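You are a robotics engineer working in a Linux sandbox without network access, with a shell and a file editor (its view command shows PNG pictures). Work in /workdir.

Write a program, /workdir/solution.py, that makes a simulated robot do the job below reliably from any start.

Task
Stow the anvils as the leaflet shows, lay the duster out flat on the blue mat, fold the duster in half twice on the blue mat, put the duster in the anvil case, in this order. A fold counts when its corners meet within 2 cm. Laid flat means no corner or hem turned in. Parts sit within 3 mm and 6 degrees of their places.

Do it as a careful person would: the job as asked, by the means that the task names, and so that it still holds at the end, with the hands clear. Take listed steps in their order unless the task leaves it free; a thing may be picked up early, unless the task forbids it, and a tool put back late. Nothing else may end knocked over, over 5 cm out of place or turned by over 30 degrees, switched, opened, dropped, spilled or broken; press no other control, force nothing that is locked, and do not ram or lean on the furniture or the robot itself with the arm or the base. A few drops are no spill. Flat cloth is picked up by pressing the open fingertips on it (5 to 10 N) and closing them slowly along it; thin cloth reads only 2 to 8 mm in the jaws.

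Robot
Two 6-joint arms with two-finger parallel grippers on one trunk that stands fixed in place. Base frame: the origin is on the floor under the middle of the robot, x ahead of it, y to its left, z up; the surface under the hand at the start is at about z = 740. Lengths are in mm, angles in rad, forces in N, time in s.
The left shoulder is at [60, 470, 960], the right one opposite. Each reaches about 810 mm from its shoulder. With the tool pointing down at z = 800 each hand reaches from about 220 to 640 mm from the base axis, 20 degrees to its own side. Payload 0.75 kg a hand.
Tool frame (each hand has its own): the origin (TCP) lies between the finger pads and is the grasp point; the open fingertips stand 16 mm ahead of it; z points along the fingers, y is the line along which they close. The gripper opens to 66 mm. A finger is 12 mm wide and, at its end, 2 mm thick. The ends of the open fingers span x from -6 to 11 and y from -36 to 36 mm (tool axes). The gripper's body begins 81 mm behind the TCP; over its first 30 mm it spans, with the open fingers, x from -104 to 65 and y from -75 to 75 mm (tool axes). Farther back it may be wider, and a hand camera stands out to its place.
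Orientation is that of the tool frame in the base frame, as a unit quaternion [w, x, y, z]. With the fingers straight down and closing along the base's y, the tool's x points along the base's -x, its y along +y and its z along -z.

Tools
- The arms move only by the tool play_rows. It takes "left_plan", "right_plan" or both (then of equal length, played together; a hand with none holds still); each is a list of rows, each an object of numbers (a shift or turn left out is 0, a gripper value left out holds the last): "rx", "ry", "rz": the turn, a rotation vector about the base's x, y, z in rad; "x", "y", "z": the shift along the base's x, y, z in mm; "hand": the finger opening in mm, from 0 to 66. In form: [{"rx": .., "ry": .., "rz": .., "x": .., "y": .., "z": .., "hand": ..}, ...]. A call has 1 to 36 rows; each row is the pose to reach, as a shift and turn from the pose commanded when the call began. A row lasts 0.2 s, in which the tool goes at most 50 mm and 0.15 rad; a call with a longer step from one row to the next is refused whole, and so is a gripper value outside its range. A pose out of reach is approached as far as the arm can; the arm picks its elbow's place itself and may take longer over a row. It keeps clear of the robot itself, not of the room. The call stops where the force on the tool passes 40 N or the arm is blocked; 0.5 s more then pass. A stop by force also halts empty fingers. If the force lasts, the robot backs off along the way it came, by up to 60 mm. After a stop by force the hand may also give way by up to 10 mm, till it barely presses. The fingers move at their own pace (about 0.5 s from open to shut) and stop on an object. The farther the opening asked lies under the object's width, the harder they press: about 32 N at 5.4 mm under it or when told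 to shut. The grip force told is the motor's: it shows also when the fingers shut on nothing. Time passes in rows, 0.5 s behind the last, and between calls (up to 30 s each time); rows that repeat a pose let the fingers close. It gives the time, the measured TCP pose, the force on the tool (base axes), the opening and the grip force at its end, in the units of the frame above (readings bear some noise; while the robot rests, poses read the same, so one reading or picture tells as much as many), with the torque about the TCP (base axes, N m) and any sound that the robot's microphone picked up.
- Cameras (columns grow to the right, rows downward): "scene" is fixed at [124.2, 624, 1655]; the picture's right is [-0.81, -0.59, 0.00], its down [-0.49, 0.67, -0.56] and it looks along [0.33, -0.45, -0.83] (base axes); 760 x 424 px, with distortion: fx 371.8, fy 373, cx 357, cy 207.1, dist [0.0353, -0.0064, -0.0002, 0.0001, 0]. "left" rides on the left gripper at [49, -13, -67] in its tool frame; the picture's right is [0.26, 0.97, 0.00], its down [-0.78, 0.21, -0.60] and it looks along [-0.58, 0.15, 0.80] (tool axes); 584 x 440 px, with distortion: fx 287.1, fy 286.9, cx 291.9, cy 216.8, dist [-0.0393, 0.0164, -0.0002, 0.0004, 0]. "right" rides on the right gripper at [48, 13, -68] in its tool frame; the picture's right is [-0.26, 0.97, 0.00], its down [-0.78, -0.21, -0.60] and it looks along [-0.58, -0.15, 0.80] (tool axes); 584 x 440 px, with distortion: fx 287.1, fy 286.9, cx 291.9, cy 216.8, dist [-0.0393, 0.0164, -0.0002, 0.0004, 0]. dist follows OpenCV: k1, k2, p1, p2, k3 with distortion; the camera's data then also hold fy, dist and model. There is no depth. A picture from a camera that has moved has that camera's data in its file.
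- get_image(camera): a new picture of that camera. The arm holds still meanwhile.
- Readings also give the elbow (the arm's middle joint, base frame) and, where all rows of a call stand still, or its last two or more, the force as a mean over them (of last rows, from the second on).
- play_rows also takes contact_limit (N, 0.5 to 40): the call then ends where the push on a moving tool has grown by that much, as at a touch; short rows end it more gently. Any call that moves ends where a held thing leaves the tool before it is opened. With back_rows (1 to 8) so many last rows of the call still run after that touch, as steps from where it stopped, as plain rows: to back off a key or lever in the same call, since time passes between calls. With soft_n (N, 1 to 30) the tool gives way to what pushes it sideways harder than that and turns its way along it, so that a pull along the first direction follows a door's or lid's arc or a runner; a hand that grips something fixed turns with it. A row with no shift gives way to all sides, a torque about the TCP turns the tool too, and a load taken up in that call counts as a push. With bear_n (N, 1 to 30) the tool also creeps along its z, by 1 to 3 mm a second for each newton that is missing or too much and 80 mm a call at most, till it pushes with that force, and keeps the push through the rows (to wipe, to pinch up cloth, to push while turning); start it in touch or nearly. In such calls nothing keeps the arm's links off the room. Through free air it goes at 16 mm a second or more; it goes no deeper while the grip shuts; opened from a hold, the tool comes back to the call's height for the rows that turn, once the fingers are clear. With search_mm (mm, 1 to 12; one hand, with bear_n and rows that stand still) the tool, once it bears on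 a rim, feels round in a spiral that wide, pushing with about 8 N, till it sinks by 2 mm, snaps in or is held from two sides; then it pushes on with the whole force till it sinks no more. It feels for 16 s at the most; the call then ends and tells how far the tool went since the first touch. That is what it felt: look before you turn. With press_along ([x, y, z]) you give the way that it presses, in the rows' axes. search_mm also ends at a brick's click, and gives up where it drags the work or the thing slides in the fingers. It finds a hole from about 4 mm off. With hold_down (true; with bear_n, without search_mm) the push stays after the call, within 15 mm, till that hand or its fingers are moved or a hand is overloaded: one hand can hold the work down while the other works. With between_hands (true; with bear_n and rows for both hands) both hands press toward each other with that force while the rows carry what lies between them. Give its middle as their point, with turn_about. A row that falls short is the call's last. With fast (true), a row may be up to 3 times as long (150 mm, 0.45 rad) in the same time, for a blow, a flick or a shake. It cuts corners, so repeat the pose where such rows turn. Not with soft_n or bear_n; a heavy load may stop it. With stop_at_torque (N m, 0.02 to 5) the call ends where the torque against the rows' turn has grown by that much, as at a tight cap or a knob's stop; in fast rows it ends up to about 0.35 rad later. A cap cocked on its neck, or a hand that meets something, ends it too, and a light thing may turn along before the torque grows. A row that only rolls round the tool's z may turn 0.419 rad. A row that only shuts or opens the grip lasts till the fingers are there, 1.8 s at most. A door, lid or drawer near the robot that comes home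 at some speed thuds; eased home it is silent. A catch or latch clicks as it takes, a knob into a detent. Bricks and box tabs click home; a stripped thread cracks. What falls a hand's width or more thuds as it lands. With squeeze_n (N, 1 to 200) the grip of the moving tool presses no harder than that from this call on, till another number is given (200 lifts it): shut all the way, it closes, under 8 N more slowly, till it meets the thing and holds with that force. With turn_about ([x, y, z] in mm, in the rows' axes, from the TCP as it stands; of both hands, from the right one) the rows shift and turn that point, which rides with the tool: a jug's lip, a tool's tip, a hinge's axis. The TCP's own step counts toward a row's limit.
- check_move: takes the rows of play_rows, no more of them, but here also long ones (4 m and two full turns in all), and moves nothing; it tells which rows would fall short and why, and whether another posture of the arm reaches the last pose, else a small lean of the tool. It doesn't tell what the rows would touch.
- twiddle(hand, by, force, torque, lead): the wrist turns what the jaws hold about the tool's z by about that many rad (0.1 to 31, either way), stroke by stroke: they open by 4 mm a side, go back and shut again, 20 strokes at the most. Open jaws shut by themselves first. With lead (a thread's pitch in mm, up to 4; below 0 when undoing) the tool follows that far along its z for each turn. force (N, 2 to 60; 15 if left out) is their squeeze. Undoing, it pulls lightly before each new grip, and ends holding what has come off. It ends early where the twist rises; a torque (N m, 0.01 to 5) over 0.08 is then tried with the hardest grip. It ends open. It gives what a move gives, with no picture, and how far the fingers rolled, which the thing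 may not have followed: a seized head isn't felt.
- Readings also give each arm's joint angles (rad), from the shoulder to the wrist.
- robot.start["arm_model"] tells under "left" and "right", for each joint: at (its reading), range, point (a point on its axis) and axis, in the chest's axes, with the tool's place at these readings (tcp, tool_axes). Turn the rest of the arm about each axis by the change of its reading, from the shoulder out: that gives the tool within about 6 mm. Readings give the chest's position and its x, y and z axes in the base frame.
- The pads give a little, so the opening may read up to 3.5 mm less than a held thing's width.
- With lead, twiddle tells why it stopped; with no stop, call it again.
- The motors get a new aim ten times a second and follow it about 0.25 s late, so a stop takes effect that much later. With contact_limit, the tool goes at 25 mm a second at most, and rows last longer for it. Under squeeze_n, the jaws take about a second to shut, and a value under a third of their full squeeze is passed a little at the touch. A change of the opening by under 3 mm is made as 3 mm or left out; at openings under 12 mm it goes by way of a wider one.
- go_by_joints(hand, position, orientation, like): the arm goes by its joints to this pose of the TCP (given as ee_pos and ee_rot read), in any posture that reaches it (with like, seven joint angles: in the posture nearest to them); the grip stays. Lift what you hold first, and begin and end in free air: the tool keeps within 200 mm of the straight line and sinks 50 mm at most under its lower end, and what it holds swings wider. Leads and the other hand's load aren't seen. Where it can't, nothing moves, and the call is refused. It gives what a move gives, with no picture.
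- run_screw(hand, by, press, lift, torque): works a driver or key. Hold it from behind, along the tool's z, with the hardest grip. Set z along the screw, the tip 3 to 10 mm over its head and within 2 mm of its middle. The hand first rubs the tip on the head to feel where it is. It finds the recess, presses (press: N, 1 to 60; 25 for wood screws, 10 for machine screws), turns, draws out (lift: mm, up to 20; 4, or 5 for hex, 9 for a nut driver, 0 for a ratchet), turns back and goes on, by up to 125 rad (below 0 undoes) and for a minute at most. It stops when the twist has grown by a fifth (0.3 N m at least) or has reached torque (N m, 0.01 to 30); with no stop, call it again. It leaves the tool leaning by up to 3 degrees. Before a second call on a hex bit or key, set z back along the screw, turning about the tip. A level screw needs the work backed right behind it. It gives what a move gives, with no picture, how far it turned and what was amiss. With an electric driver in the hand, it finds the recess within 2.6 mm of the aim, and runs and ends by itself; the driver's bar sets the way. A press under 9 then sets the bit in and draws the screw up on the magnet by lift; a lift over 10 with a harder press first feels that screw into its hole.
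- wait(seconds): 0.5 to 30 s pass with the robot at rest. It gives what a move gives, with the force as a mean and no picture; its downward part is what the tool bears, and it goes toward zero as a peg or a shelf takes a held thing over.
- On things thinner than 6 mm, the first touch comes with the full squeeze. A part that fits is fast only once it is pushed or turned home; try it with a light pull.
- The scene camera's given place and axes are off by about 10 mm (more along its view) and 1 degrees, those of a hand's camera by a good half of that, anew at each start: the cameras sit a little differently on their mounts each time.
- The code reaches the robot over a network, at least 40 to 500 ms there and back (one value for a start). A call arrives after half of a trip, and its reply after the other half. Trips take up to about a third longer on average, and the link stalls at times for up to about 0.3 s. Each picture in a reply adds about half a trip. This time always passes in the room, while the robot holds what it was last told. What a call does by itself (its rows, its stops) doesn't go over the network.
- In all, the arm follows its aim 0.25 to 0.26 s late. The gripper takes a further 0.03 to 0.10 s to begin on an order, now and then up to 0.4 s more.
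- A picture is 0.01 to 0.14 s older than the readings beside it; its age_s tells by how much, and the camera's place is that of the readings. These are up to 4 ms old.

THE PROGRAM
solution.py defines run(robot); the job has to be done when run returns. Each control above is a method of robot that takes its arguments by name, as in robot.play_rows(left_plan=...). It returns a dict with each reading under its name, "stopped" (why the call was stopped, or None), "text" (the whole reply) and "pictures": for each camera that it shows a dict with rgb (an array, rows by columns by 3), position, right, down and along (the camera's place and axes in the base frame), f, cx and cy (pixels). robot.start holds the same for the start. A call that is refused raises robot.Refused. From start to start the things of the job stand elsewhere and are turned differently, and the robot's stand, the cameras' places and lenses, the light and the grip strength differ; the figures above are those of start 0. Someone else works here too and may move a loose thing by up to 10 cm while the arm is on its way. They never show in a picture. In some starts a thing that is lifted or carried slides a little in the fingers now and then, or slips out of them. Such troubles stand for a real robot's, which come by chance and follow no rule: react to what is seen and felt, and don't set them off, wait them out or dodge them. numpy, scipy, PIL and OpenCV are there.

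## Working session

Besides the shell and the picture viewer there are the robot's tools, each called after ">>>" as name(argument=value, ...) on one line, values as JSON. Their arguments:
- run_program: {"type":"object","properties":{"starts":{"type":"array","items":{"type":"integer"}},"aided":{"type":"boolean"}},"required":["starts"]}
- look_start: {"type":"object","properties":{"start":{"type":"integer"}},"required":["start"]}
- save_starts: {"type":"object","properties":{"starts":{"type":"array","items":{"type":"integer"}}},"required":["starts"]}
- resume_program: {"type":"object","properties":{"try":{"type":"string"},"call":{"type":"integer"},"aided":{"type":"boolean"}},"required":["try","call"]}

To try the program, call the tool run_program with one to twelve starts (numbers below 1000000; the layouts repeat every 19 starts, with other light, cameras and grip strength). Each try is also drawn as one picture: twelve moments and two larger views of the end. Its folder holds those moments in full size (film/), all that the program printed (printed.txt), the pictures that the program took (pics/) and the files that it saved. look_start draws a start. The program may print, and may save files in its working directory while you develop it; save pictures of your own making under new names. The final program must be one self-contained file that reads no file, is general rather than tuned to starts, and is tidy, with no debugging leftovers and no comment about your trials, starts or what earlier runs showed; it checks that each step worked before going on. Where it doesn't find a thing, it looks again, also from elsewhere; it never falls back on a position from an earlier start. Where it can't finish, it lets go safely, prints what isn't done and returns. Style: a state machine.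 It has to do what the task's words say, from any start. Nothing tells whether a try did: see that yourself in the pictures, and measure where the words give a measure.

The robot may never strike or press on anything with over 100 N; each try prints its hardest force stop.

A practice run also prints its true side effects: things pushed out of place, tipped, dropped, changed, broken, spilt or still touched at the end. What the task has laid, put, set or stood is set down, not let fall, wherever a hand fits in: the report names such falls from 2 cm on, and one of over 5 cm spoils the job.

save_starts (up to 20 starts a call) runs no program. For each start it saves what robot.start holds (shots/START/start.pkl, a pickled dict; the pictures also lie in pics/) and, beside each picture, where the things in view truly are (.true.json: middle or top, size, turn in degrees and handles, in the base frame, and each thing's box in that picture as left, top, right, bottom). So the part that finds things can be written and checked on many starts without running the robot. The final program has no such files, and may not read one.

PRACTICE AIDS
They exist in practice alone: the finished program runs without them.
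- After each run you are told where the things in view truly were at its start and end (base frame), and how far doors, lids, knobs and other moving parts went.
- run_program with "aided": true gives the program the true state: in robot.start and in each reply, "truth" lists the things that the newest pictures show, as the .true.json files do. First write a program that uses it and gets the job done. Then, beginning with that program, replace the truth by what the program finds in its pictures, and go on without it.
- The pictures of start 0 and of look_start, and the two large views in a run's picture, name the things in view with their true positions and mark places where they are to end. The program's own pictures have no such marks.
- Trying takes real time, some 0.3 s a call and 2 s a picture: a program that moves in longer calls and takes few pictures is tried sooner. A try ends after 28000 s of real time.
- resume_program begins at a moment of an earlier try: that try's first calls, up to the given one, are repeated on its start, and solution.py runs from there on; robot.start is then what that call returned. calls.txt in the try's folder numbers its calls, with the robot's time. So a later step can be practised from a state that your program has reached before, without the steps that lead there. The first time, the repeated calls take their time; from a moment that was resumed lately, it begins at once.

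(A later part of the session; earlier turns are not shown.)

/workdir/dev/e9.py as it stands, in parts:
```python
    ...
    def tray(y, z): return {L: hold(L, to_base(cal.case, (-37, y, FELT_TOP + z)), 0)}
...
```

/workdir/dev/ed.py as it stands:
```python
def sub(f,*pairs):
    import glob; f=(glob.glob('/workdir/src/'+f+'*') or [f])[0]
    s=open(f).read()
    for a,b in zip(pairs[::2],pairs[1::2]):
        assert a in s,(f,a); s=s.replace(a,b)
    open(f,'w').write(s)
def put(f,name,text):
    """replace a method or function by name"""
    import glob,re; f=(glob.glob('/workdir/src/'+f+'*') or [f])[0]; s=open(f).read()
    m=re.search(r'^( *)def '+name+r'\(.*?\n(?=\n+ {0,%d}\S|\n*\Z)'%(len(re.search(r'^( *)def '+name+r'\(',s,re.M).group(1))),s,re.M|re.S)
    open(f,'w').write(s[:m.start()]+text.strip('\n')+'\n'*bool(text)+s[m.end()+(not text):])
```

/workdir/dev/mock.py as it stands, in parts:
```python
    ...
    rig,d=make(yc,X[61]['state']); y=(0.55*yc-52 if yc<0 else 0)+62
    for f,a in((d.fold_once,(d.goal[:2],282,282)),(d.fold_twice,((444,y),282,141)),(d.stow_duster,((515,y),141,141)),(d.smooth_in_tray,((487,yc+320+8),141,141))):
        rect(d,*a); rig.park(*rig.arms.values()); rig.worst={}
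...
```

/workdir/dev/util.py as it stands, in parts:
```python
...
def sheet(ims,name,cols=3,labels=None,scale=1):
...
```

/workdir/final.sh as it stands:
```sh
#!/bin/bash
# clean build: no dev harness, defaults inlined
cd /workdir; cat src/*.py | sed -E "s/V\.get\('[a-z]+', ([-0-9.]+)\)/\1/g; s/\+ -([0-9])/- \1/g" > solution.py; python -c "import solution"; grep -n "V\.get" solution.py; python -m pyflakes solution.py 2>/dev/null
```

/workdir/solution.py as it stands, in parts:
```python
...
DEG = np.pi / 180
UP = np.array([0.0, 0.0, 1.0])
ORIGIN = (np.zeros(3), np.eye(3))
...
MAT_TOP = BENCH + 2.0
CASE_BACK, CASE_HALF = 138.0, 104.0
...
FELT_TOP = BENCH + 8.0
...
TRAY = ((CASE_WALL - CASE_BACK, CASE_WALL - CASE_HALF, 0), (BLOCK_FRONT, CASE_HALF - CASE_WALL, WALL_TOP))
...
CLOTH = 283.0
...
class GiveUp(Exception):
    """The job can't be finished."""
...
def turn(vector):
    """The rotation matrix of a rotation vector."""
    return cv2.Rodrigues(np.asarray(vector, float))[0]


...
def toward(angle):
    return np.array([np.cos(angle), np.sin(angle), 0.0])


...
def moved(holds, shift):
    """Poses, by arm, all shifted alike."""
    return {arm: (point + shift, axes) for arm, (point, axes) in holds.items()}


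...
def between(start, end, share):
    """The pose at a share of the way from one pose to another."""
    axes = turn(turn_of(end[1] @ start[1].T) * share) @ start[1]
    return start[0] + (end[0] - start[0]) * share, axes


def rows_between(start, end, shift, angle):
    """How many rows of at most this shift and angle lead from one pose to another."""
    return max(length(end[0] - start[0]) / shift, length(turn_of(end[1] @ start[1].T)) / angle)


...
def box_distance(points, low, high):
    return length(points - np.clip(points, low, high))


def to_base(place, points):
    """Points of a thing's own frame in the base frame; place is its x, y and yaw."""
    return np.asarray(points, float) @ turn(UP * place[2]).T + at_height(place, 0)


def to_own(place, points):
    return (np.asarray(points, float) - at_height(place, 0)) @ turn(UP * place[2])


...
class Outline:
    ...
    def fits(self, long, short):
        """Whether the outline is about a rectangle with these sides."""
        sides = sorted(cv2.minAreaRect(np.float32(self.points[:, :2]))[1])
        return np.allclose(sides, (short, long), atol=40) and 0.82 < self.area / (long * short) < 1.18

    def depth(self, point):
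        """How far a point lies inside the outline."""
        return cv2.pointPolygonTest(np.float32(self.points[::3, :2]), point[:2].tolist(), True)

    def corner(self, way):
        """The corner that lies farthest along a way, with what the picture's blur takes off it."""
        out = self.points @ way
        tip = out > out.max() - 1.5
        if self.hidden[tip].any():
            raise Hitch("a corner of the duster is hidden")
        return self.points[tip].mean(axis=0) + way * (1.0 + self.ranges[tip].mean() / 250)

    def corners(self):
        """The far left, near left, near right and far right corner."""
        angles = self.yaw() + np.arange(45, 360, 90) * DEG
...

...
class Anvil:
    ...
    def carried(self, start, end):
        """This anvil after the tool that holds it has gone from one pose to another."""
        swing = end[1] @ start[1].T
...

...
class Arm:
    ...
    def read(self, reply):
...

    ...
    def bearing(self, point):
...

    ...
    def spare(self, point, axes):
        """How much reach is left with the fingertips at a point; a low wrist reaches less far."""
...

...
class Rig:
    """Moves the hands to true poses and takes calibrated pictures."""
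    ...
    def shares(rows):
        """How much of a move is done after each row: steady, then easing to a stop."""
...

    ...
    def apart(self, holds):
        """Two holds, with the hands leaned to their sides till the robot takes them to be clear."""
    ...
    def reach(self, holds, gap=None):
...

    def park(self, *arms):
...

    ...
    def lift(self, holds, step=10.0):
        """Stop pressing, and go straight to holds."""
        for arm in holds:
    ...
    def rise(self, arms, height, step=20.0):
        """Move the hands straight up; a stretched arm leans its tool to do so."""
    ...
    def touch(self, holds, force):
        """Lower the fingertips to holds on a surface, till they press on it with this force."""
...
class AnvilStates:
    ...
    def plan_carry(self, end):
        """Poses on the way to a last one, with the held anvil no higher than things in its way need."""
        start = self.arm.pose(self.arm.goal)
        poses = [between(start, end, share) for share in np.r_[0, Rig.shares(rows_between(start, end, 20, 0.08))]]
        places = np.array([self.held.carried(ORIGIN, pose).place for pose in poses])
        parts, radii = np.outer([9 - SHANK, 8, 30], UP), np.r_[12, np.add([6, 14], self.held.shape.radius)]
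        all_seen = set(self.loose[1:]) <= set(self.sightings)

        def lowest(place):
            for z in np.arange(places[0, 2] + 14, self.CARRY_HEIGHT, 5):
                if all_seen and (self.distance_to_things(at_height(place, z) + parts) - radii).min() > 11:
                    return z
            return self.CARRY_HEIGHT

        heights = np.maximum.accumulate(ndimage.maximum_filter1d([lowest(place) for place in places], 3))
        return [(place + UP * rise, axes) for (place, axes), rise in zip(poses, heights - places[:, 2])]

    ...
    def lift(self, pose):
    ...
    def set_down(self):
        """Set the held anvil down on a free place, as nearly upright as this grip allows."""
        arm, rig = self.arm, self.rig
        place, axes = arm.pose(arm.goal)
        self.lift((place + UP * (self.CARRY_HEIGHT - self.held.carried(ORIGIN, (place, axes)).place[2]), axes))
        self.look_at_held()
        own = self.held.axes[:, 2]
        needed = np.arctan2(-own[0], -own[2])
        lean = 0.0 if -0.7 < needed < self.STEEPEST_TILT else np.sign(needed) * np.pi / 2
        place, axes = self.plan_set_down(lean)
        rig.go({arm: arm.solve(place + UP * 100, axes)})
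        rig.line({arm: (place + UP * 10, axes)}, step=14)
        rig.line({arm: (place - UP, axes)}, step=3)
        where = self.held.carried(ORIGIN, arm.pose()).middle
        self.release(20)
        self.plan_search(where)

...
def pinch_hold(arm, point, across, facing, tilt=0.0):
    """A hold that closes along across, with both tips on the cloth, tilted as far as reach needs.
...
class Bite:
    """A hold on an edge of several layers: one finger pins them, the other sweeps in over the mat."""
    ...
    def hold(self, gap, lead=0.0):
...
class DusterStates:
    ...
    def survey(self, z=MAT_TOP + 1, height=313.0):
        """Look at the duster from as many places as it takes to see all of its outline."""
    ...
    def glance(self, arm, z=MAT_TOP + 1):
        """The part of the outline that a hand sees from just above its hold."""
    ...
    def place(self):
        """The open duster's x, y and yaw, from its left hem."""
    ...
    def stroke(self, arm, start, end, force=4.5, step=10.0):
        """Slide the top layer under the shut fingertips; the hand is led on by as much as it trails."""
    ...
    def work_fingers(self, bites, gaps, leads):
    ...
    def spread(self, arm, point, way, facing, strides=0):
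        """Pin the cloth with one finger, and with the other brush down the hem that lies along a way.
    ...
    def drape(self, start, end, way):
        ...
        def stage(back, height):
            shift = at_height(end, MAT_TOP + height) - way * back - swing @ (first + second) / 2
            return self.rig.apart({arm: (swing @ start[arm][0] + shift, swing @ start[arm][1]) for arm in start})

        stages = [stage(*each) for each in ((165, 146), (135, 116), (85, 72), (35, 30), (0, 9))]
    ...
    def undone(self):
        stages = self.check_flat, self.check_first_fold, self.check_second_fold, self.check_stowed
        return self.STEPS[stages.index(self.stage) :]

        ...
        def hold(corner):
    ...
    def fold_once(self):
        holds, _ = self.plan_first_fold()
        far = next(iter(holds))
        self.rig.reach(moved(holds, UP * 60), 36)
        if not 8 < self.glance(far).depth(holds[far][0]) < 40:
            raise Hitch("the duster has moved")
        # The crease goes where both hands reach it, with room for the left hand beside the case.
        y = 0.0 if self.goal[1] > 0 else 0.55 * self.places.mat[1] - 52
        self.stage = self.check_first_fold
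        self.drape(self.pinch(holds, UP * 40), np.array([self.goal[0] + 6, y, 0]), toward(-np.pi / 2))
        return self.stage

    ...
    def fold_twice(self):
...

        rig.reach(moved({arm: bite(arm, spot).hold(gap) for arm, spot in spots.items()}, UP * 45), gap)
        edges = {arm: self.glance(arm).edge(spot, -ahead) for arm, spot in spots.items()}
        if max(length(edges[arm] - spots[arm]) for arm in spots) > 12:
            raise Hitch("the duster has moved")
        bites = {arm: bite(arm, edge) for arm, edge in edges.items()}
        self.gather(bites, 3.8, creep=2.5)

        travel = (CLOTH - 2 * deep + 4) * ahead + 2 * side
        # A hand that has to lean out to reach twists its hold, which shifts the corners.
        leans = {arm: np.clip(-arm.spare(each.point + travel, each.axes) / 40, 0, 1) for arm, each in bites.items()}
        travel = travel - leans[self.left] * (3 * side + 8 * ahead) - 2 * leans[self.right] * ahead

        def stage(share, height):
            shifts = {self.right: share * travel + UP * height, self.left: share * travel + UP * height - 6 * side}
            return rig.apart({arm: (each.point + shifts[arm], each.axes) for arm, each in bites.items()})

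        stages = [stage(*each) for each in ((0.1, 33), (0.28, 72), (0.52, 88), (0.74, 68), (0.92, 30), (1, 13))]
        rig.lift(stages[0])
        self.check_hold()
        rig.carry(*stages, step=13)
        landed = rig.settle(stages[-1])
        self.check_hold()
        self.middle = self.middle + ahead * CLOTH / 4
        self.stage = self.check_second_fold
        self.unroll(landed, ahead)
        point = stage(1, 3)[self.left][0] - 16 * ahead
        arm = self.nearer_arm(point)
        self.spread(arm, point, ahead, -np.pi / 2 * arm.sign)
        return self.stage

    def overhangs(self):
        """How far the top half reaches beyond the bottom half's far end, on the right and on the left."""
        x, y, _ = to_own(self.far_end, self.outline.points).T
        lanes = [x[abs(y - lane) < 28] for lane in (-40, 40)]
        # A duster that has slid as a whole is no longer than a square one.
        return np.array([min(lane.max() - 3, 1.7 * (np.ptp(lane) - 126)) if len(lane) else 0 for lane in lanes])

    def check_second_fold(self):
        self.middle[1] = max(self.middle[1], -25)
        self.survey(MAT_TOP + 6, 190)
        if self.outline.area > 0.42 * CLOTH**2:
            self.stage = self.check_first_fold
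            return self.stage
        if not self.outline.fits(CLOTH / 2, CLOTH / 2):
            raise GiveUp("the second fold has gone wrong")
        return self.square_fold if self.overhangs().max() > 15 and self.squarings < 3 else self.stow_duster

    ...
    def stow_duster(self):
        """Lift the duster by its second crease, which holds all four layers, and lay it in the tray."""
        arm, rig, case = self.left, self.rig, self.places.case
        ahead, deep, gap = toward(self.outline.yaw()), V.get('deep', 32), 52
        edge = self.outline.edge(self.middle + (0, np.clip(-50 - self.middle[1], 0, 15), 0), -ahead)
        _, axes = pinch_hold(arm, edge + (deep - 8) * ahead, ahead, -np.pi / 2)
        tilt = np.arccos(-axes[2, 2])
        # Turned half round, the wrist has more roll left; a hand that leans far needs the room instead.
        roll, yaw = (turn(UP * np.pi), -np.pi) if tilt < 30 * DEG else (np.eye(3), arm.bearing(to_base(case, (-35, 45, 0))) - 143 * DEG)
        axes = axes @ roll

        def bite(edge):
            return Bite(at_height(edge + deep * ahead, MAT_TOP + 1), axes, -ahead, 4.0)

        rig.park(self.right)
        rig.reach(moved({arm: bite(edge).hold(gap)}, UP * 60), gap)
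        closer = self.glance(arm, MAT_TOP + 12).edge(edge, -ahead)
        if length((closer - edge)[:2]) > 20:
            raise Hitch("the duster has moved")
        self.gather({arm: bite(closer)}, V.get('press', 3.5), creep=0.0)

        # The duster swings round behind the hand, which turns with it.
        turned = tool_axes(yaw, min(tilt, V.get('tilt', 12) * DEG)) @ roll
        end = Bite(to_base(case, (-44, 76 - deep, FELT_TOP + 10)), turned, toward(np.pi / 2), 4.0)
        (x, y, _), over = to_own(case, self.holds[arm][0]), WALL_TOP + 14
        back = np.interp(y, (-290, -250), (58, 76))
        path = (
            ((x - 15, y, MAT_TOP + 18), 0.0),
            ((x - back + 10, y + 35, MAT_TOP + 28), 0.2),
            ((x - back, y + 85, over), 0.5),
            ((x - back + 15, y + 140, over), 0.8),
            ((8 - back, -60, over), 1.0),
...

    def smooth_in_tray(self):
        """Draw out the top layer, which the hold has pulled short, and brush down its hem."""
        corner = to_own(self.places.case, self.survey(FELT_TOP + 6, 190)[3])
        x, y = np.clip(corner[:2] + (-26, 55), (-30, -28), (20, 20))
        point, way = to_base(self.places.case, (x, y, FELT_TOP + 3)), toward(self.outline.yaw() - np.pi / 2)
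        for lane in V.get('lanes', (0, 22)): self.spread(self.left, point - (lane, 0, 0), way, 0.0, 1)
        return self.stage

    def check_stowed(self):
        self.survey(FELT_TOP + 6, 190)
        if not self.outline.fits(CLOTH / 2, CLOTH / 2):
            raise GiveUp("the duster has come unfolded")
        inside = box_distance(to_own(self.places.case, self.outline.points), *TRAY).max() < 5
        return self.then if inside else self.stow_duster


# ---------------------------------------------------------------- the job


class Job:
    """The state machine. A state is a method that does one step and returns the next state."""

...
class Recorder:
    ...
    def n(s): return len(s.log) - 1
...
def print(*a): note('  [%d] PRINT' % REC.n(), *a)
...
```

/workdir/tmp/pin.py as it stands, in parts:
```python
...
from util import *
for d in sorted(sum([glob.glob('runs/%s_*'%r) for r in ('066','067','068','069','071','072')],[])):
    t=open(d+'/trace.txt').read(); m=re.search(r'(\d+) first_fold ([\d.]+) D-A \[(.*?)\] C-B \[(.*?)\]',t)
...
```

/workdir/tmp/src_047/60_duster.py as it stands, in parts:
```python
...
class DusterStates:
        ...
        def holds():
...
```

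```bash
cd /workdir && cp -r src tmp/src_074 && python - <<'E'
import sys,re; sys.path.insert(0,'dev')
from ed import *
put('60','spread','''
    def brush(self, arm, point, way, facing, reach):
        """Pin the cloth with one finger, and with the other brush it down so far along a way."""
        bite = Bite(point, pinch_hold(arm, point + 24 * way, way, facing)[1], way, -3.0)
        self.rig.park(self.left if arm is self.right else self.right)
        self.rig.reach(moved({arm: bite.hold(12)}, UP * 42), 12)
        self.rig.touch({arm: bite.hold(12)}, 3.0)
        self.work_fingers({arm: bite}, np.arange(18, reach + 1, 4.5), {arm: -5.0})
        return bite

    def bend_back(self, arm, bite):
        """Bend a brushed hem back a little, or it keeps the bend that the fingers gave it."""
        bite.thickness, arm.press = 0.5, arm.press + 3
        self.work_fingers({arm: bite}, [45, 45], {arm: -2.0})
        self.work_fingers({arm: bite}, [41, 39, 37], {arm: 1.0})
''')
sub('60',"""        self.spread(arm, point, ahead, -np.pi / 2 * arm.sign)
""","""        self.bend_back(arm, self.brush(arm, point, ahead, -np.pi / 2 * arm.sign, 45))
        rig.rise([arm], 70)
""",
"""        far = next(iter(holds))
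        self.rig.reach(moved(holds, UP * 60), 36)
        if not 8 < self.glance(far).depth(holds[far][0]) < 40:
""","""        self.rig.reach(moved(holds, UP * 60), 36)
        if not self.glance(next(iter(holds))).lies_on(self.outline):
""",
"""            return self.rig.apart({arm: (swing @ start[arm][0] + shift, swing @ start[arm][1]) for arm in start})
""","""            holds = {arm: (swing @ point + shift, swing @ axes) for arm, (point, axes) in start.items()}
            return self.rig.apart(holds)
""",
"""        leans = {arm: np.clip(-arm.spare(each.point + travel, each.axes) / 40, 0, 1) for arm, each in bites.items()}
""","""        spares = {arm: arm.spare(each.point + travel, each.axes) for arm, each in bites.items()}
        leans = {arm: np.clip(-spare / 40, 0, 1) for arm, spare in spares.items()}
""",
"""            shifts = {self.right: share * travel + UP * height, self.left: share * travel + UP * height - 6 * side}
            return rig.apart({arm: (each.point + shifts[arm], each.axes) for arm, each in bites.items()})

        stages = [stage(*each) for each in ((0.1, 33), (0.28, 72), (0.52, 88), (0.74, 68), (0.92, 30), (1, 13))]
""","""            shift = share * travel + UP * height
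            shifts = {self.right: shift, self.left: shift - 6 * side}
            return rig.apart({arm: (each.point + shifts[arm], each.axes) for arm, each in bites.items()})

        arc = (0.1, 33), (0.28, 72), (0.52, 88), (0.74, 68), (0.92, 30), (1, 13)
        stages = [stage(*each) for each in arc]
""",
"(CLOTH - 2 * deep + 4) * ahead + 2 * side","(CLOTH - 2 * deep + 3) * ahead + side",
"(3 * side + 8 * ahead)","(side + 8 * ahead)",
"""        self.survey(MAT_TOP + 6, 190)
        if self.outline.area > 0.42""","""        self.survey(MAT_TOP + 6, 190)
        if to_own(self.places.case, self.outline.points)[:, 1].max() > -CASE_HALF:
            self.stage = self.check_stowed
            return self.stage
        if self.outline.area > 0.42""",
'"""Lift the duster by its second crease, which holds all four layers, and lay it in the tray."""','"""Take the duster by its second crease, which holds all four layers, and draw it into the tray."""',
"V.get('deep', 32)","32","V.get('press', 3.5), creep=0.0","3.5, creep=2.0","V.get('tilt', 12)","12",
"""        roll, yaw = (turn(UP * np.pi), -np.pi) if tilt < 30 * DEG else (np.eye(3), arm.bearing(to_base(case, (-35, 45, 0))) - 143 * DEG)
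""","""        roll, yaw = turn(UP * np.pi), -np.pi
        if tilt >= 30 * DEG:
            roll, yaw = np.eye(3), arm.bearing(to_base(case, (-35, 45, 0))) - 143 * DEG
""",
"(-44, 76 - deep,","(-44, 80 - deep,")
put('60','smooth_in_tray','''
    def smooth_in_tray(self):
        """Brush the top layer, which the hold has drawn up, out from the crease to the corners."""
        corner = to_own(self.places.case, self.survey(FELT_TOP + 6, 190)[3])
        x, y = np.clip(corner[:2] + (-24, 52), (-30, -16), (22, 15))
        point, way = to_base(self.places.case, (x, y, FELT_TOP + 3)), toward(self.outline.yaw() - np.pi / 2)
        for back in (40, 0):
            self.brush(self.left, point - back * way, way, 0.0, 63)
            self.rig.rise([self.left], 60)
        return self.stage

    def slide_in(self):
        """Slide a duster that still lies over the tray's wall all the way in."""
        own = to_own(self.places.case, self.outline.points)
        y = min(own[:, 1].max() - 25, 45)
        if y < -60:
            raise GiveUp("the duster lies on the case's wall, where the hand can't take it")
        x = np.clip(own[own[:, 1] > y, 0].mean(), -95, 20)
        self.stroke(self.left, *to_base(self.places.case, [(x, y, 0), (-38, 58, 0)]))
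        return self.stage
''')
put('60','check_stowed','''
    def check_stowed(self):
        self.survey(FELT_TOP + 6, 190)
        if box_distance(to_own(self.places.case, self.outline.points), *TRAY).max() > 8:
            return self.slide_in
        if not self.outline.fits(CLOTH / 2, CLOTH / 2):
            raise GiveUp("the duster has come unfolded")
        return self.then
''')
sub('25',"    def corner(self, way):",'''    def lies_on(self, other):
        """Whether the edges seen from close by are where another outline has them."""
        edges = self.points[~self.hidden & (self.ranges < 220)]
        return len(edges) > 0 and np.percentile(cdist(edges, other.points).min(axis=1), 80) < 7

    def corner(self, way):''')
E
./final.sh; awk 'length>110{print FILENAME":"FNR": "length}' solution.py; python - <<'E'
import ast,re
s=open('solution.py').read(); t=ast.parse(s)
names=[n.name for n in ast.walk(t) if isinstance(n,(ast.FunctionDef,ast.ClassDef))]+[x.id for n in ast.walk(t) if isinstance(n,ast.Assign) for g in n.targets for x in ast.walk(g) if isinstance(x,ast.Name)]+[a.asname or a.name for n in t.body if isinstance(n,(ast.Import,ast.ImportFrom)) for a in n.names]
print('unused',[n for n in set(names) if len(re.findall(r'\b'+n+r'\b',s))<2]); print(len(s.splitlines()))
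for f in ast.walk(t):
    if isinstance(f,ast.FunctionDef):
        st={x.id for x in ast.walk(f) if isinstance(x,ast.Name) and isinstance(x.ctx,ast.Store)}; ld={x.id for x in ast.walk(f) if isinstance(x,ast.Name) and isinstance(x.ctx,ast.Load)}
        if st-ld-{'_'}: print(f.name,st-ld)
E
grep -n "V\.get\|print(" solution.py; timeout 100 python dev/mock.py 2>&1 | grep -v "spare" | cut -c1-150 | head -8
```

```text
solution.py:1342: 114
solution.py:1372: 111
solution.py:2033: 112
unused []
2212
2192:                    print(f"Hitch in {state.__name__}: {hitch}")
2205:        print(f"Stopped: {reason}. Not done: {', '.join(undone)}.")
-125 fold_once {'jump': -9, 'plat': 14, 'case': 111, 'anvil': 106, 'rise': -8, 'elbow': 36, 'wrist': 45, 'leaf': 118, 'room': 33}
-125 fold_twice {'jump': -9, 'plat': 51, 'case': 8, 'anvil': 31, 'rise': -11, 'elbow': 38, 'wrist': 18, 'leaf': 104, 'room': 29}
-125 stow_duster {'jump': -6, 'plat': 121, 'case': 7, 'anvil': 54, 'rise': -13, 'elbow': 56, 'wrist': 28, 'leaf': 173, 'room': 206}
-125 smooth_in_tray {'jump': -5, 'plat': 122, 'case': 7, 'anvil': 42, 'rise': -10, 'elbow': 48, 'wrist': 54, 'leaf': 98, 'room': 375}
-75 fold_once {'jump': -8, 'plat': 14, 'case': 127, 'anvil': 121, 'rise': -1, 'elbow': 36, 'wrist': 37, 'leaf': 124, 'room': 29}
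-75 fold_twice {'jump': -8, 'plat': 51, 'case': 22, 'anvil': 41, 'rise': -10, 'elbow': 43, 'wrist': 17, 'leaf': 100, 'room': 31}
-75 stow_duster {'jump': -7, 'plat': 123, 'case': 5, 'anvil': 27, 'rise': -13, 'elbow': 56, 'wrist': 32, 'leaf': 125, 'room': 258}
-75 smooth_in_tray {'jump': -5, 'plat': 130, 'case': 7, 'anvil': 42, 'rise': -10, 'elbow': 61, 'wrist': 52, 'leaf': 98, 'room': 419}
```

```bash
cd /workdir && sed -n '1342p;1372p;2033p' solution.py; grep -n "^CASE_BACK" solution.py; python - <<'E'
import sys,re; sys.path.insert(0,'dev')
from ed import *
sub('60',"(-44, 80 - deep,","(-44, 78 - deep,",
"if box_distance(to_own(self.places.case, self.outline.points), *TRAY).max() > 8:","if box_distance(to_own(self.places.case, self.outline.points), *TRAY).max() > 14:",
"""        y = min(own[:, 1].max() - 25, 45)
        if y < -60:
            raise GiveUp("the duster lies on the case's wall, where the hand can't take it")
""","""        y = own[:, 1].max() - 25
        if not -60 < y < 48:
            raise GiveUp("the duster hangs over the case's wall")
""",
"""        return np.array([min(lane.max() - 3, 1.7 * (np.ptp(lane) - 126)) if len(lane) else 0 for lane in lanes])
""","""        return np.array([min(x.max() - 3, 1.7 * (np.ptp(x) - 126)) if len(x) else 0 for x in lanes])
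""")
sub('50',"""        poses = [between(start, end, share) for share in np.r_[0, Rig.shares(rows_between(start, end, 20, 0.08))]]
""","""        shares = np.r_[0, Rig.shares(rows_between(start, end, 20, 0.08))]
        poses = [between(start, end, share) for share in shares]
""","""        self.lift((place + UP * (self.CARRY_HEIGHT - self.held.carried(ORIGIN, (place, axes)).place[2]), axes))
""","""        rise = self.CARRY_HEIGHT - self.held.carried(ORIGIN, (place, axes)).place[2]
        self.lift((place + UP * rise, axes))
""")
E
./final.sh; awk 'length>110{print FILENAME":"FNR": "length}' solution.py; cp -r src tmp/src_075
```

```text
        poses = [between(start, end, share) for share in np.r_[0, Rig.shares(rows_between(start, end, 20, 0.08))]]
        self.lift((place + UP * (self.CARRY_HEIGHT - self.held.carried(ORIGIN, (place, axes)).place[2]), axes))
        return np.array([min(lane.max() - 3, 1.7 * (np.ptp(lane) - 126)) if len(lane) else 0 for lane in lanes])
44:CASE_BACK, CASE_HALF = 138.0, 104.0
```

>>> run_program(starts=[304,305,306,307,308,309,310,311,312,313,314,315])

```text
start 304: the program ran to its end; ended at 481 s after 222 calls; force stops 0; side effects: none; picture: runs/075_start304/film.png
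truly, at the start (base frame, mm): flat anvil middle [344.0, 333.0, 760.0], turned -102.0 degrees; vee anvil middle [315.0, 491.0, 763.0], turned 25.0 degrees; ball anvil middle [454.0, 552.0, 765.0], turned -93.0 degrees; spot anvil middle [284.0, 243.0, 767.0], turned -85.0 degrees; duster middle [484.0, -240.0, 741.0], its own corners [[300.0, -336.0, 741.0], [569.0, -420.0, 742.0], [658.0, -151.0, 743.0], [390.0, -67.0, 743.0]], 100% lying open; blue mat top [485.0, 25.0, 742.0], turned -90.0 degrees; anvil case top [488.0, 345.0, 748.0], turned -90.0 degrees; anvil case middle [525.0, 345.0, 760.0], turned -90.0 degrees
truly, at the end (base frame, mm): flat anvil middle [626.0, 420.0, 776.0], turned -98.0 degrees; vee anvil middle [627.0, 367.0, 779.0], turned 91.0 degrees; ball anvil middle [626.0, 317.0, 781.0], turned -89.0 degrees; spot anvil middle [626.0, 269.0, 783.0], turned -45.0 degrees; duster middle [488.0, 344.0, 754.0], its own corners [[566.0, 292.0, 763.0], [547.0, 275.0, 749.0], [553.0, 278.0, 750.0], [550.0, 276.0, 761.0]], 26% lying open; blue mat top [485.0, 25.0, 742.0], turned -90.0 degrees; anvil case top [489.0, 345.0, 748.0], turned -90.0 degrees; anvil case middle [526.0, 345.0, 760.0], turned -90.0 degrees

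start 305: the program ran to its end; ended at 579 s after 292 calls; force stops 0; side effects: none; picture: runs/075_start305/film.png
truly, at the start (base frame, mm): flat anvil middle [389.0, 484.0, 760.0], turned -168.0 degrees; vee anvil middle [293.0, 381.0, 763.0], turned -87.0 degrees; ball anvil middle [297.0, 320.0, 765.0], turned -93.0 degrees; spot anvil middle [302.0, 257.0, 767.0], turned 33.0 degrees; duster middle [490.0, -375.0, 734.0], its own corners [[356.0, -469.0, 668.0], [636.0, -471.0, 688.0], [619.0, -232.0, 741.0], [338.0, -255.0, 741.0]], 86% lying open; blue mat top [485.0, -25.0, 742.0], turned -90.0 degrees; anvil case top [488.0, 295.0, 748.0], turned -90.0 degrees; anvil case middle [525.0, 295.0, 760.0], turned -90.0 degrees
truly, at the end (base frame, mm): flat anvil middle [624.0, 370.0, 776.0], turned -168.0 degrees; vee anvil middle [625.0, 317.0, 779.0], turned -90.0 degrees; ball anvil middle [625.0, 267.0, 781.0], turned -53.0 degrees; spot anvil middle [625.0, 220.0, 783.0], turned 70.0 degrees; duster middle [485.0, 290.0, 753.0], its own corners [[556.0, 233.0, 763.0], [551.0, 223.0, 749.0], [556.0, 225.0, 751.0], [540.0, 225.0, 761.0]], 27% lying open; blue mat top [485.0, -25.0, 742.0], turned -90.0 degrees; anvil case top [488.0, 295.0, 748.0], turned -90.0 degrees; anvil case middle [525.0, 295.0, 760.0], turned -90.0 degrees

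start 306: the program ran to its end; ended at 443 s after 251 calls; force stops 0; side effects: none; picture: runs/075_start306/film.png
truly, at the start (base frame, mm): flat anvil middle [375.0, 476.0, 760.0], turned 47.0 degrees; vee anvil middle [310.0, 388.0, 763.0], turned 111.0 degrees; ball anvil middle [336.0, 327.0, 765.0], turned -102.0 degrees; spot anvil middle [309.0, 252.0, 767.0], turned 49.0 degrees; duster middle [557.0, -354.0, 739.0], its own corners [[395.0, -478.0, 727.0], [673.0, -474.0, 687.0], [713.0, -237.0, 741.0], [434.0, -202.0, 743.0]], 98% lying open; blue mat top [485.0, -25.0, 742.0], turned -90.0 degrees; anvil case top [488.0, 295.0, 748.0], turned -90.0 degrees; anvil case middle [525.0, 295.0, 760.0], turned -90.0 degrees
truly, at the end (base frame, mm): flat anvil middle [625.0, 370.0, 776.0], turned 47.0 degrees; vee anvil middle [625.0, 318.0, 779.0], turned 89.0 degrees; ball anvil middle [625.0, 267.0, 781.0], turned -101.0 degrees; spot anvil middle [625.0, 219.0, 783.0], turned 85.0 degrees; duster middle [488.0, 290.0, 753.0], its own corners [[555.0, 230.0, 762.0], [559.0, 228.0, 749.0], [560.0, 227.0, 751.0], [546.0, 223.0, 763.0]], 26% lying open; blue mat top [485.0, -25.0, 742.0], turned -90.0 degrees; anvil case top [488.0, 295.0, 748.0], turned -90.0 degrees; anvil case middle [525.0, 295.0, 760.0], turned -90.0 degrees

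start 307: the program ran to its end; ended at 501 s after 245 calls; force stops 0; side effects: none; picture: runs/075_start307/film.png
truly, at the start (base frame, mm): flat anvil middle [303.0, 350.0, 760.0], turned -96.0 degrees; vee anvil middle [336.0, 555.0, 763.0], turned -157.0 degrees; ball anvil middle [509.0, 568.0, 765.0], turned 74.0 degrees; spot anvil middle [321.0, 433.0, 767.0], turned -15.0 degrees; duster middle [546.0, -207.0, 741.0], its own corners [[472.0, -395.0, 723.0], [729.0, -286.0, 742.0], [618.0, -25.0, 743.0], [361.0, -139.0, 741.0]], 100% lying open; blue mat top [485.0, 75.0, 742.0], turned -90.0 degrees; anvil case top [488.0, 395.0, 748.0], turned -90.0 degrees; anvil case middle [525.0, 395.0, 760.0], turned -90.0 degrees
truly, at the end (base frame, mm): flat anvil middle [625.0, 470.0, 776.0], turned -81.0 degrees; vee anvil middle [624.0, 417.0, 779.0], turned -89.0 degrees; ball anvil middle [625.0, 368.0, 781.0], turned 73.0 degrees; spot anvil middle [625.0, 319.0, 783.0], turned -25.0 degrees; duster middle [484.0, 399.0, 753.0], its own corners [[536.0, 323.0, 766.0], [546.0, 346.0, 749.0], [548.0, 330.0, 749.0], [562.0, 331.0, 761.0]], 29% lying open; blue mat top [485.0, 75.0, 742.0], turned -90.0 degrees; anvil case top [488.0, 395.0, 748.0], turned -90.0 degrees; anvil case middle [525.0, 395.0, 760.0], turned -90.0 degrees
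Hitch in insert_anvil: stopped in row 5 (left hand): the held thing left the tool; the commanded pose is now the measured one

start 308: the program ran to its end; ended at 472 s after 265 calls; force stops 1, the hardest at 40 N; side effects: none; picture: runs/075_start308/film.png
truly, at the start (base frame, mm): flat anvil middle [435.0, 460.0, 760.0], turned 37.0 degrees; vee anvil middle [289.0, 445.0, 763.0], turned -110.0 degrees; ball anvil middle [347.0, 379.0, 765.0], turned 53.0 degrees; spot anvil middle [327.0, 255.0, 767.0], turned 136.0 degrees; duster middle [494.0, -366.0, 736.0], its own corners [[322.0, -475.0, 722.0], [598.0, -470.0, 666.0], [658.0, -262.0, 741.0], [382.0, -207.0, 744.0]], 92% lying open; blue mat top [485.0, -25.0, 742.0], turned -90.0 degrees; anvil case top [488.0, 295.0, 748.0], turned -90.0 degrees; anvil case middle [525.0, 295.0, 760.0], turned -90.0 degrees; brass test panel middle [697.0, 630.0, 810.0], turned -90.0 degrees; end cap middle [560.0, 680.0, 749.0], turned 90.0 degrees; brass test panel middle [697.0, 680.0, 810.0], turned -90.0 degrees
truly, at the end (base frame, mm): flat anvil middle [624.0, 370.0, 776.0], turned 37.0 degrees; vee anvil middle [624.0, 317.0, 779.0], turned -90.0 degrees; ball anvil middle [624.0, 267.0, 781.0], turned 53.0 degrees; spot anvil middle [625.0, 219.0, 783.0], turned 131.0 degrees; duster middle [495.0, 286.0, 753.0], its own corners [[567.0, 226.0, 762.0], [560.0, 225.0, 749.0], [562.0, 224.0, 751.0], [554.0, 208.0, 754.0]], 27% lying open; anvil case top [488.0, 295.0, 748.0], turned -90.0 degrees; anvil case middle [525.0, 295.0, 760.0], turned -90.0 degrees
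Hitch in pick_anvil: stopped in row 1 (left hand): the force on the tool passed its limit at 40 N (the readings are from after the stop); the commanded pose is now the measured one

start 309: the program ran to its end; ended at 396 s after 212 calls; force stops 0; side effects: none; picture: runs/075_start309/film.png
truly, at the start (base frame, mm): flat anvil middle [332.0, 171.0, 760.0], turned -62.0 degrees; vee anvil middle [402.0, 380.0, 763.0], turned 86.0 degrees; ball anvil middle [464.0, 398.0, 765.0], turned 91.0 degrees; spot anvil middle [292.0, 108.0, 767.0], turned -96.0 degrees; duster middle [427.0, -396.0, 741.0], its own corners [[284.0, -545.0, 741.0], [565.0, -539.0, 742.0], [565.0, -256.0, 743.0], [284.0, -261.0, 743.0]], 100% lying open; blue mat top [485.0, -125.0, 742.0], turned -90.0 degrees; anvil case top [488.0, 195.0, 748.0], turned -90.0 degrees; anvil case middle [525.0, 195.0, 760.0], turned -90.0 degrees
truly, at the end (base frame, mm): flat anvil middle [623.0, 271.0, 776.0], turned -81.0 degrees; vee anvil middle [624.0, 217.0, 779.0], turned 89.0 degrees; ball anvil middle [625.0, 168.0, 781.0], turned 93.0 degrees; spot anvil middle [624.0, 120.0, 783.0], turned -17.0 degrees; duster middle [490.0, 189.0, 753.0], its own corners [[574.0, 157.0, 763.0], [562.0, 132.0, 749.0], [566.0, 133.0, 750.0], [560.0, 127.0, 754.0]], 27% lying open; blue mat top [485.0, -125.0, 742.0], turned -90.0 degrees; anvil case top [487.0, 195.0, 748.0], turned -90.0 degrees; anvil case middle [524.0, 195.0, 760.0], turned -90.0 degrees

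start 310: the program ran to its end; ended at 544 s after 253 calls; force stops 0; side effects: none; picture: runs/075_start310/film.png
truly, at the start (base frame, mm): flat anvil middle [343.0, 164.0, 760.0], turned -93.0 degrees; vee anvil middle [349.0, 400.0, 763.0], turned 170.0 degrees; ball anvil middle [328.0, 241.0, 765.0], turned -102.0 degrees; spot anvil middle [299.0, 110.0, 767.0], turned -85.0 degrees; duster middle [524.0, -404.0, 741.0], its own corners [[336.0, -491.0, 741.0], [600.0, -587.0, 734.0], [703.0, -324.0, 741.0], [439.0, -226.0, 743.0]], 100% lying open; blue mat top [485.0, -125.0, 742.0], turned -90.0 degrees; anvil case top [488.0, 195.0, 748.0], turned -90.0 degrees; anvil case middle [525.0, 195.0, 760.0], turned -90.0 degrees
truly, at the end (base frame, mm): flat anvil middle [627.0, 268.0, 776.0], turned -112.0 degrees; vee anvil middle [629.0, 215.0, 779.0], turned 93.0 degrees; ball anvil middle [631.0, 165.0, 781.0], turned -59.0 degrees; spot anvil middle [632.0, 117.0, 783.0], turned -44.0 degrees; duster middle [496.0, 196.0, 754.0], its own corners [[585.0, 171.0, 762.0], [577.0, 150.0, 749.0], [580.0, 155.0, 751.0], [579.0, 162.0, 754.0]], 27% lying open; blue mat top [485.0, -125.0, 742.0], turned -90.0 degrees; anvil case top [493.0, 188.0, 748.0], turned -88.0 degrees; anvil case middle [530.0, 190.0, 760.0], turned -88.0 degrees

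start 311: the program ran to its end; ended at 421 s after 249 calls; force stops 0; side effects: none; picture: runs/075_start311/film.png
truly, at the start (base frame, mm): flat anvil middle [291.0, 264.0, 760.0], turned -109.0 degrees; vee anvil middle [445.0, 455.0, 763.0], turned -130.0 degrees; ball anvil middle [340.0, 328.0, 765.0], turned 49.0 degrees; spot anvil middle [307.0, 194.0, 767.0], turned -101.0 degrees; duster middle [468.0, -336.0, 740.0], its own corners [[348.0, -487.0, 708.0], [625.0, -459.0, 742.0], [584.0, -178.0, 743.0], [307.0, -224.0, 743.0]], 100% lying open; blue mat top [485.0, -25.0, 742.0], turned -90.0 degrees; anvil case top [488.0, 295.0, 748.0], turned -90.0 degrees; anvil case middle [525.0, 295.0, 760.0], turned -90.0 degrees
truly, at the end (base frame, mm): flat anvil middle [624.0, 371.0, 776.0], turned -119.0 degrees; vee anvil middle [625.0, 317.0, 779.0], turned -89.0 degrees; ball anvil middle [625.0, 268.0, 781.0], turned 49.0 degrees; spot anvil middle [624.0, 220.0, 783.0], turned -66.0 degrees; duster middle [488.0, 285.0, 753.0], its own corners [[555.0, 226.0, 765.0], [547.0, 216.0, 749.0], [550.0, 216.0, 751.0], [538.0, 212.0, 763.0]], 27% lying open; blue mat top [485.0, -25.0, 742.0], turned -90.0 degrees; anvil case top [488.0, 295.0, 748.0], turned -90.0 degrees; anvil case middle [525.0, 295.0, 760.0], turned -90.0 degrees

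start 312: the program ran to its end; ended at 505 s after 276 calls; force stops 0; side effects: none; picture: runs/075_start312/film.png
truly, at the start (base frame, mm): flat anvil middle [300.0, 152.0, 760.0], turned -82.0 degrees; vee anvil middle [372.0, 379.0, 763.0], turned -30.0 degrees; ball anvil middle [335.0, 251.0, 765.0], turned 136.0 degrees; spot anvil middle [295.0, 94.0, 767.0], turned 74.0 degrees; duster middle [537.0, -457.0, 738.0], its own corners [[441.0, -576.0, 667.0], [709.0, -558.0, 742.0], [630.0, -286.0, 743.0], [361.0, -370.0, 741.0]], 96% lying open; blue mat top [485.0, -125.0, 742.0], turned -90.0 degrees; anvil case top [488.0, 195.0, 748.0], turned -90.0 degrees; anvil case middle [525.0, 195.0, 760.0], turned -90.0 degrees
truly, at the end (base frame, mm): flat anvil middle [624.0, 271.0, 776.0], turned -41.0 degrees; vee anvil middle [624.0, 217.0, 779.0], turned -90.0 degrees; ball anvil middle [624.0, 168.0, 781.0], turned 119.0 degrees; spot anvil middle [624.0, 120.0, 783.0], turned 153.0 degrees; duster middle [497.0, 189.0, 754.0], its own corners [[579.0, 151.0, 761.0], [569.0, 139.0, 749.0], [574.0, 134.0, 750.0], [564.0, 121.0, 753.0]], 27% lying open; blue mat top [485.0, -125.0, 742.0], turned -90.0 degrees; anvil case top [487.0, 195.0, 748.0], turned -90.0 degrees; anvil case middle [524.0, 195.0, 760.0], turned -90.0 degrees

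start 313: the program ran to its end; ended at 568 s after 298 calls; force stops 0; side effects: none; picture: runs/075_start313/film.png
truly, at the start (base frame, mm): flat anvil middle [342.0, 278.0, 760.0], turned -99.0 degrees; vee anvil middle [309.0, 382.0, 763.0], turned 5.0 degrees; ball anvil middle [470.0, 454.0, 765.0], turned 21.0 degrees; spot anvil middle [347.0, 214.0, 767.0], turned -99.0 degrees; duster middle [445.0, -344.0, 740.0], its own corners [[287.0, -476.0, 734.0], [566.0, -481.0, 705.0], [597.0, -221.0, 744.0], [317.0, -195.0, 743.0]], 100% lying open; blue mat top [485.0, -25.0, 742.0], turned -90.0 degrees; anvil case top [488.0, 295.0, 748.0], turned -90.0 degrees; anvil case middle [525.0, 295.0, 760.0], turned -90.0 degrees
truly, at the end (base frame, mm): flat anvil middle [622.0, 373.0, 776.0], turned -69.0 degrees; vee anvil middle [622.0, 320.0, 779.0], turned 90.0 degrees; ball anvil middle [622.0, 269.0, 781.0], turned 20.0 degrees; spot anvil middle [623.0, 222.0, 783.0], turned -104.0 degrees; duster middle [470.0, 301.0, 758.0], its own corners [[539.0, 287.0, 756.0], [539.0, 279.0, 749.0], [537.0, 240.0, 749.0], [428.0, 193.0, 779.0]], 30% lying open; blue mat top [485.0, -25.0, 742.0], turned -90.0 degrees; anvil case top [485.0, 297.0, 748.0], turned -89.0 degrees; anvil case middle [522.0, 297.0, 760.0], turned -89.0 degrees
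Hitch in fold_twice: stopped in row 3 (left hand): the held thing left the tool; the commanded pose is now the measured one
Stopped: the duster hangs over the case's wall. Not done: putting the duster in the case.

start 314: the program ran to its end; ended at 431 s after 215 calls; force stops 0; side effects: none; picture: runs/075_start314/film.png
truly, at the start (base frame, mm): flat anvil middle [314.0, 291.0, 760.0], turned 90.0 degrees; vee anvil middle [487.0, 513.0, 763.0], turned -97.0 degrees; ball anvil middle [331.0, 349.0, 765.0], turned -163.0 degrees; spot anvil middle [402.0, 443.0, 767.0], turned 95.0 degrees; duster middle [520.0, -276.0, 741.0], its own corners [[395.0, -440.0, 741.0], [674.0, -403.0, 742.0], [641.0, -121.0, 743.0], [362.0, -158.0, 743.0]], 100% lying open; blue mat top [485.0, -25.0, 742.0], turned -90.0 degrees; anvil case top [488.0, 295.0, 748.0], turned -90.0 degrees; anvil case middle [525.0, 295.0, 760.0], turned -90.0 degrees
truly, at the end (base frame, mm): flat anvil middle [624.0, 371.0, 776.0], turned 140.0 degrees; vee anvil middle [625.0, 317.0, 779.0], turned -89.0 degrees; ball anvil middle [625.0, 267.0, 781.0], turned -164.0 degrees; spot anvil middle [625.0, 219.0, 783.0], turned 122.0 degrees; duster middle [490.0, 286.0, 753.0], its own corners [[565.0, 231.0, 763.0], [556.0, 223.0, 749.0], [559.0, 223.0, 751.0], [553.0, 218.0, 761.0]], 27% lying open; blue mat top [485.0, -25.0, 742.0], turned -90.0 degrees; anvil case top [488.0, 295.0, 748.0], turned -90.0 degrees; anvil case middle [525.0, 295.0, 760.0], turned -90.0 degrees

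start 315: the program ran to its end; ended at 435 s after 244 calls; force stops 0; side effects: none; picture: runs/075_start315/film.png
truly, at the start (base frame, mm): flat anvil middle [415.0, 562.0, 760.0], turned 56.0 degrees; vee anvil middle [343.0, 468.0, 763.0], turned -107.0 degrees; ball anvil middle [346.0, 268.0, 765.0], turned 86.0 degrees; spot anvil middle [280.0, 283.0, 767.0], turned 21.0 degrees; duster middle [439.0, -310.0, 738.0], its own corners [[270.0, -426.0, 729.0], [547.0, -423.0, 675.0], [602.0, -202.0, 741.0], [325.0, -152.0, 743.0]], 96% lying open; blue mat top [485.0, 25.0, 742.0], turned -90.0 degrees; anvil case top [488.0, 345.0, 748.0], turned -90.0 degrees; anvil case middle [525.0, 345.0, 760.0], turned -90.0 degrees
truly, at the end (base frame, mm): flat anvil middle [625.0, 420.0, 776.0], turned 52.0 degrees; vee anvil middle [625.0, 367.0, 779.0], turned -90.0 degrees; ball anvil middle [625.0, 317.0, 781.0], turned 91.0 degrees; spot anvil middle [626.0, 269.0, 783.0], turned 60.0 degrees; duster middle [476.0, 339.0, 753.0], its own corners [[547.0, 276.0, 762.0], [524.0, 265.0, 749.0], [528.0, 264.0, 751.0], [521.0, 255.0, 754.0]], 27% lying open; anvil case top [488.0, 345.0, 748.0], turned -90.0 degrees; anvil case middle [525.0, 345.0, 760.0], turned -90.0 degrees
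```

```bash
cd /workdir; tail -n 8 runs/075*/printed.txt | cut -c1-170
```

```text
==> runs/075_start304/printed.txt <==

==> runs/075_start305/printed.txt <==

==> runs/075_start306/printed.txt <==

==> runs/075_start307/printed.txt <==
Hitch in insert_anvil: stopped in row 5 (left hand): the held thing left the tool; the commanded pose is now the measured one

==> runs/075_start308/printed.txt <==
Hitch in pick_anvil: stopped in row 1 (left hand): the force on the tool passed its limit at 40 N (the readings are from after the stop); the commanded pose is now the me

==> runs/075_start309/printed.txt <==

==> runs/075_start310/printed.txt <==

==> runs/075_start311/printed.txt <==

==> runs/075_start312/printed.txt <==

==> runs/075_start313/printed.txt <==
Hitch in fold_twice: stopped in row 3 (left hand): the held thing left the tool; the commanded pose is now the measured one
Stopped: the duster hangs over the case's wall. Not done: putting the duster in the case.

==> runs/075_start314/printed.txt <==

==> runs/075_start315/printed.txt <==
```

```bash
cd /workdir && sed -i "s/('066','067','068','069','071','072')/('073','074')/" tmp/pin.py && timeout 60 python tmp/pin.py; grep -n -i "stop\|left the tool" runs/075_start30[8]/calls.txt runs/075_start313/calls.txt | cut -c1-200; head -5 runs/075_start313/calls.txt | cut -c1-200; ls runs/075_start313/pics | grep png | tail -22 | tr '\n' ' '; python - <<'E'
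import sys,glob; sys.path.insert(0,'dev')
from util import *
f=sorted(glob.glob('runs/075_start313/pics/*.png'))[-20:]
sheet([cv2.imread(x)[...,::-1] for x in f],'/workdir/tmp/a.png',5,[x.split('/')[-1][:-4] for x in f],0.55)
E
```

```text
073 169 L17 l [5 4] [ 1 -5] F10,9 dy-0.4,-1.0 2.2/2.4 2.2/2.2 
073 171 L0 r [ 17 -27] [15 -5] F8,8 dy0.8,1.5 2.0/2.4 1.9/2.4 BAD
073 174 L3 r [1 4] [ -2 -15] F8,11 dy1.0,0.8 2.0/2.2 2.0/2.2 BAD
073 178 L7 l [3 5] [ 4 -3] F8,8 dy-1.4,-0.5 2.0/2.0 2.0/2.0 
073 179 L8 l [3 3] [ 1 -6] F8,9 dy-0.5,-3.3 2.1/1.9 2.1/1.9 
073 181 L10 l [4 3] [ 3 -3] F9,9 dy-2.5,-3.3 2.2/2.2 2.2/2.2 
073 183 L12 l [4 5] [ 4 -7] F8,8 dy-2.4,-2.8 3.1/2.2 2.8/2.2 
073 184 L13 l [4 2] [ 2 -3] F11,8 dy-1.0,0.5 2.2/2.2 2.2/2.2 
073 187 L16 l [5 3] [ 3 -4] F10,8 dy-0.9,-1.5 2.4/2.0 2.4/2.0 
073 189 L18 l [3 3] [ 2 -3] F8,9 dy-1.0,-2.2 4.7/2.2 2.2/2.2 
074 190 L0 r [4 6] [ 2 -5] F9,9 dy1.9,0.3 2.0/2.0 2.0/2.0 
074 193 L3 r [ 13 -26] [11 -5] F10,8 dy1.7,-0.7 2.2/2.4 2.2/2.4 BAD
074 196 L6 l [5 0] [ 3 -3] F10,9 dy-1.2,1.5 2.2/1.9 2.2/1.9 
074 197 L7 l [4 4] [ 3 -4] F8,8 dy-1.4,-0.3 2.0/2.6 2.0/2.6 
074 200 L10 l [5 4] [ 4 -9] F8,9 dy-0.3,-2.0 2.2/2.0 2.2/2.0 
074 202 L12 l [4 1] [ 3 -3] F8,8 dy0.8,-0.8 2.4/2.1 2.4/2.1 
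074 204 L14 l [5 5] [ 2 -2] F8,8 dy-1.9,-0.5 2.7/2.3 2.7/2.3 
074 206 L16 l [12  1] [10  6] F8,9 dy-2.0,-1.9 2.3/2.2 2.3/2.2 BAD
074 219 L10 l [2 4] [ 1 -5] F10,8 dy-1.0,0.0 3.5/2.5 2.3/2.3 
074 221 L12 l [3 6] [ 1 -3] F9,9 dy-1.0,0.2 2.2/2.6 2.2/2.6 
074 225 L16 l [4 3] [ 4 -4] F10,8 dy-0.4,-1.8 2.3/2.1 2.1/2.1 
1 1.6 s go_by_joints
2 1.8 s get_image
3 3.2 s go_by_joints
4 3.5 s get_image
5 6.5 s play_rows
189_right.png 191_right.png 193_right.png 205_right.png 208_right.png 210_right.png 226_left.png 229_right.png 230_left.png 250_left.png 253_right.png 254_left.png 280_left.png 291_left.png 293_left.png 295_left.png 314_left.png 316_left.png 328_left.png 330_left.png 340_left.png 342_left.png 
```

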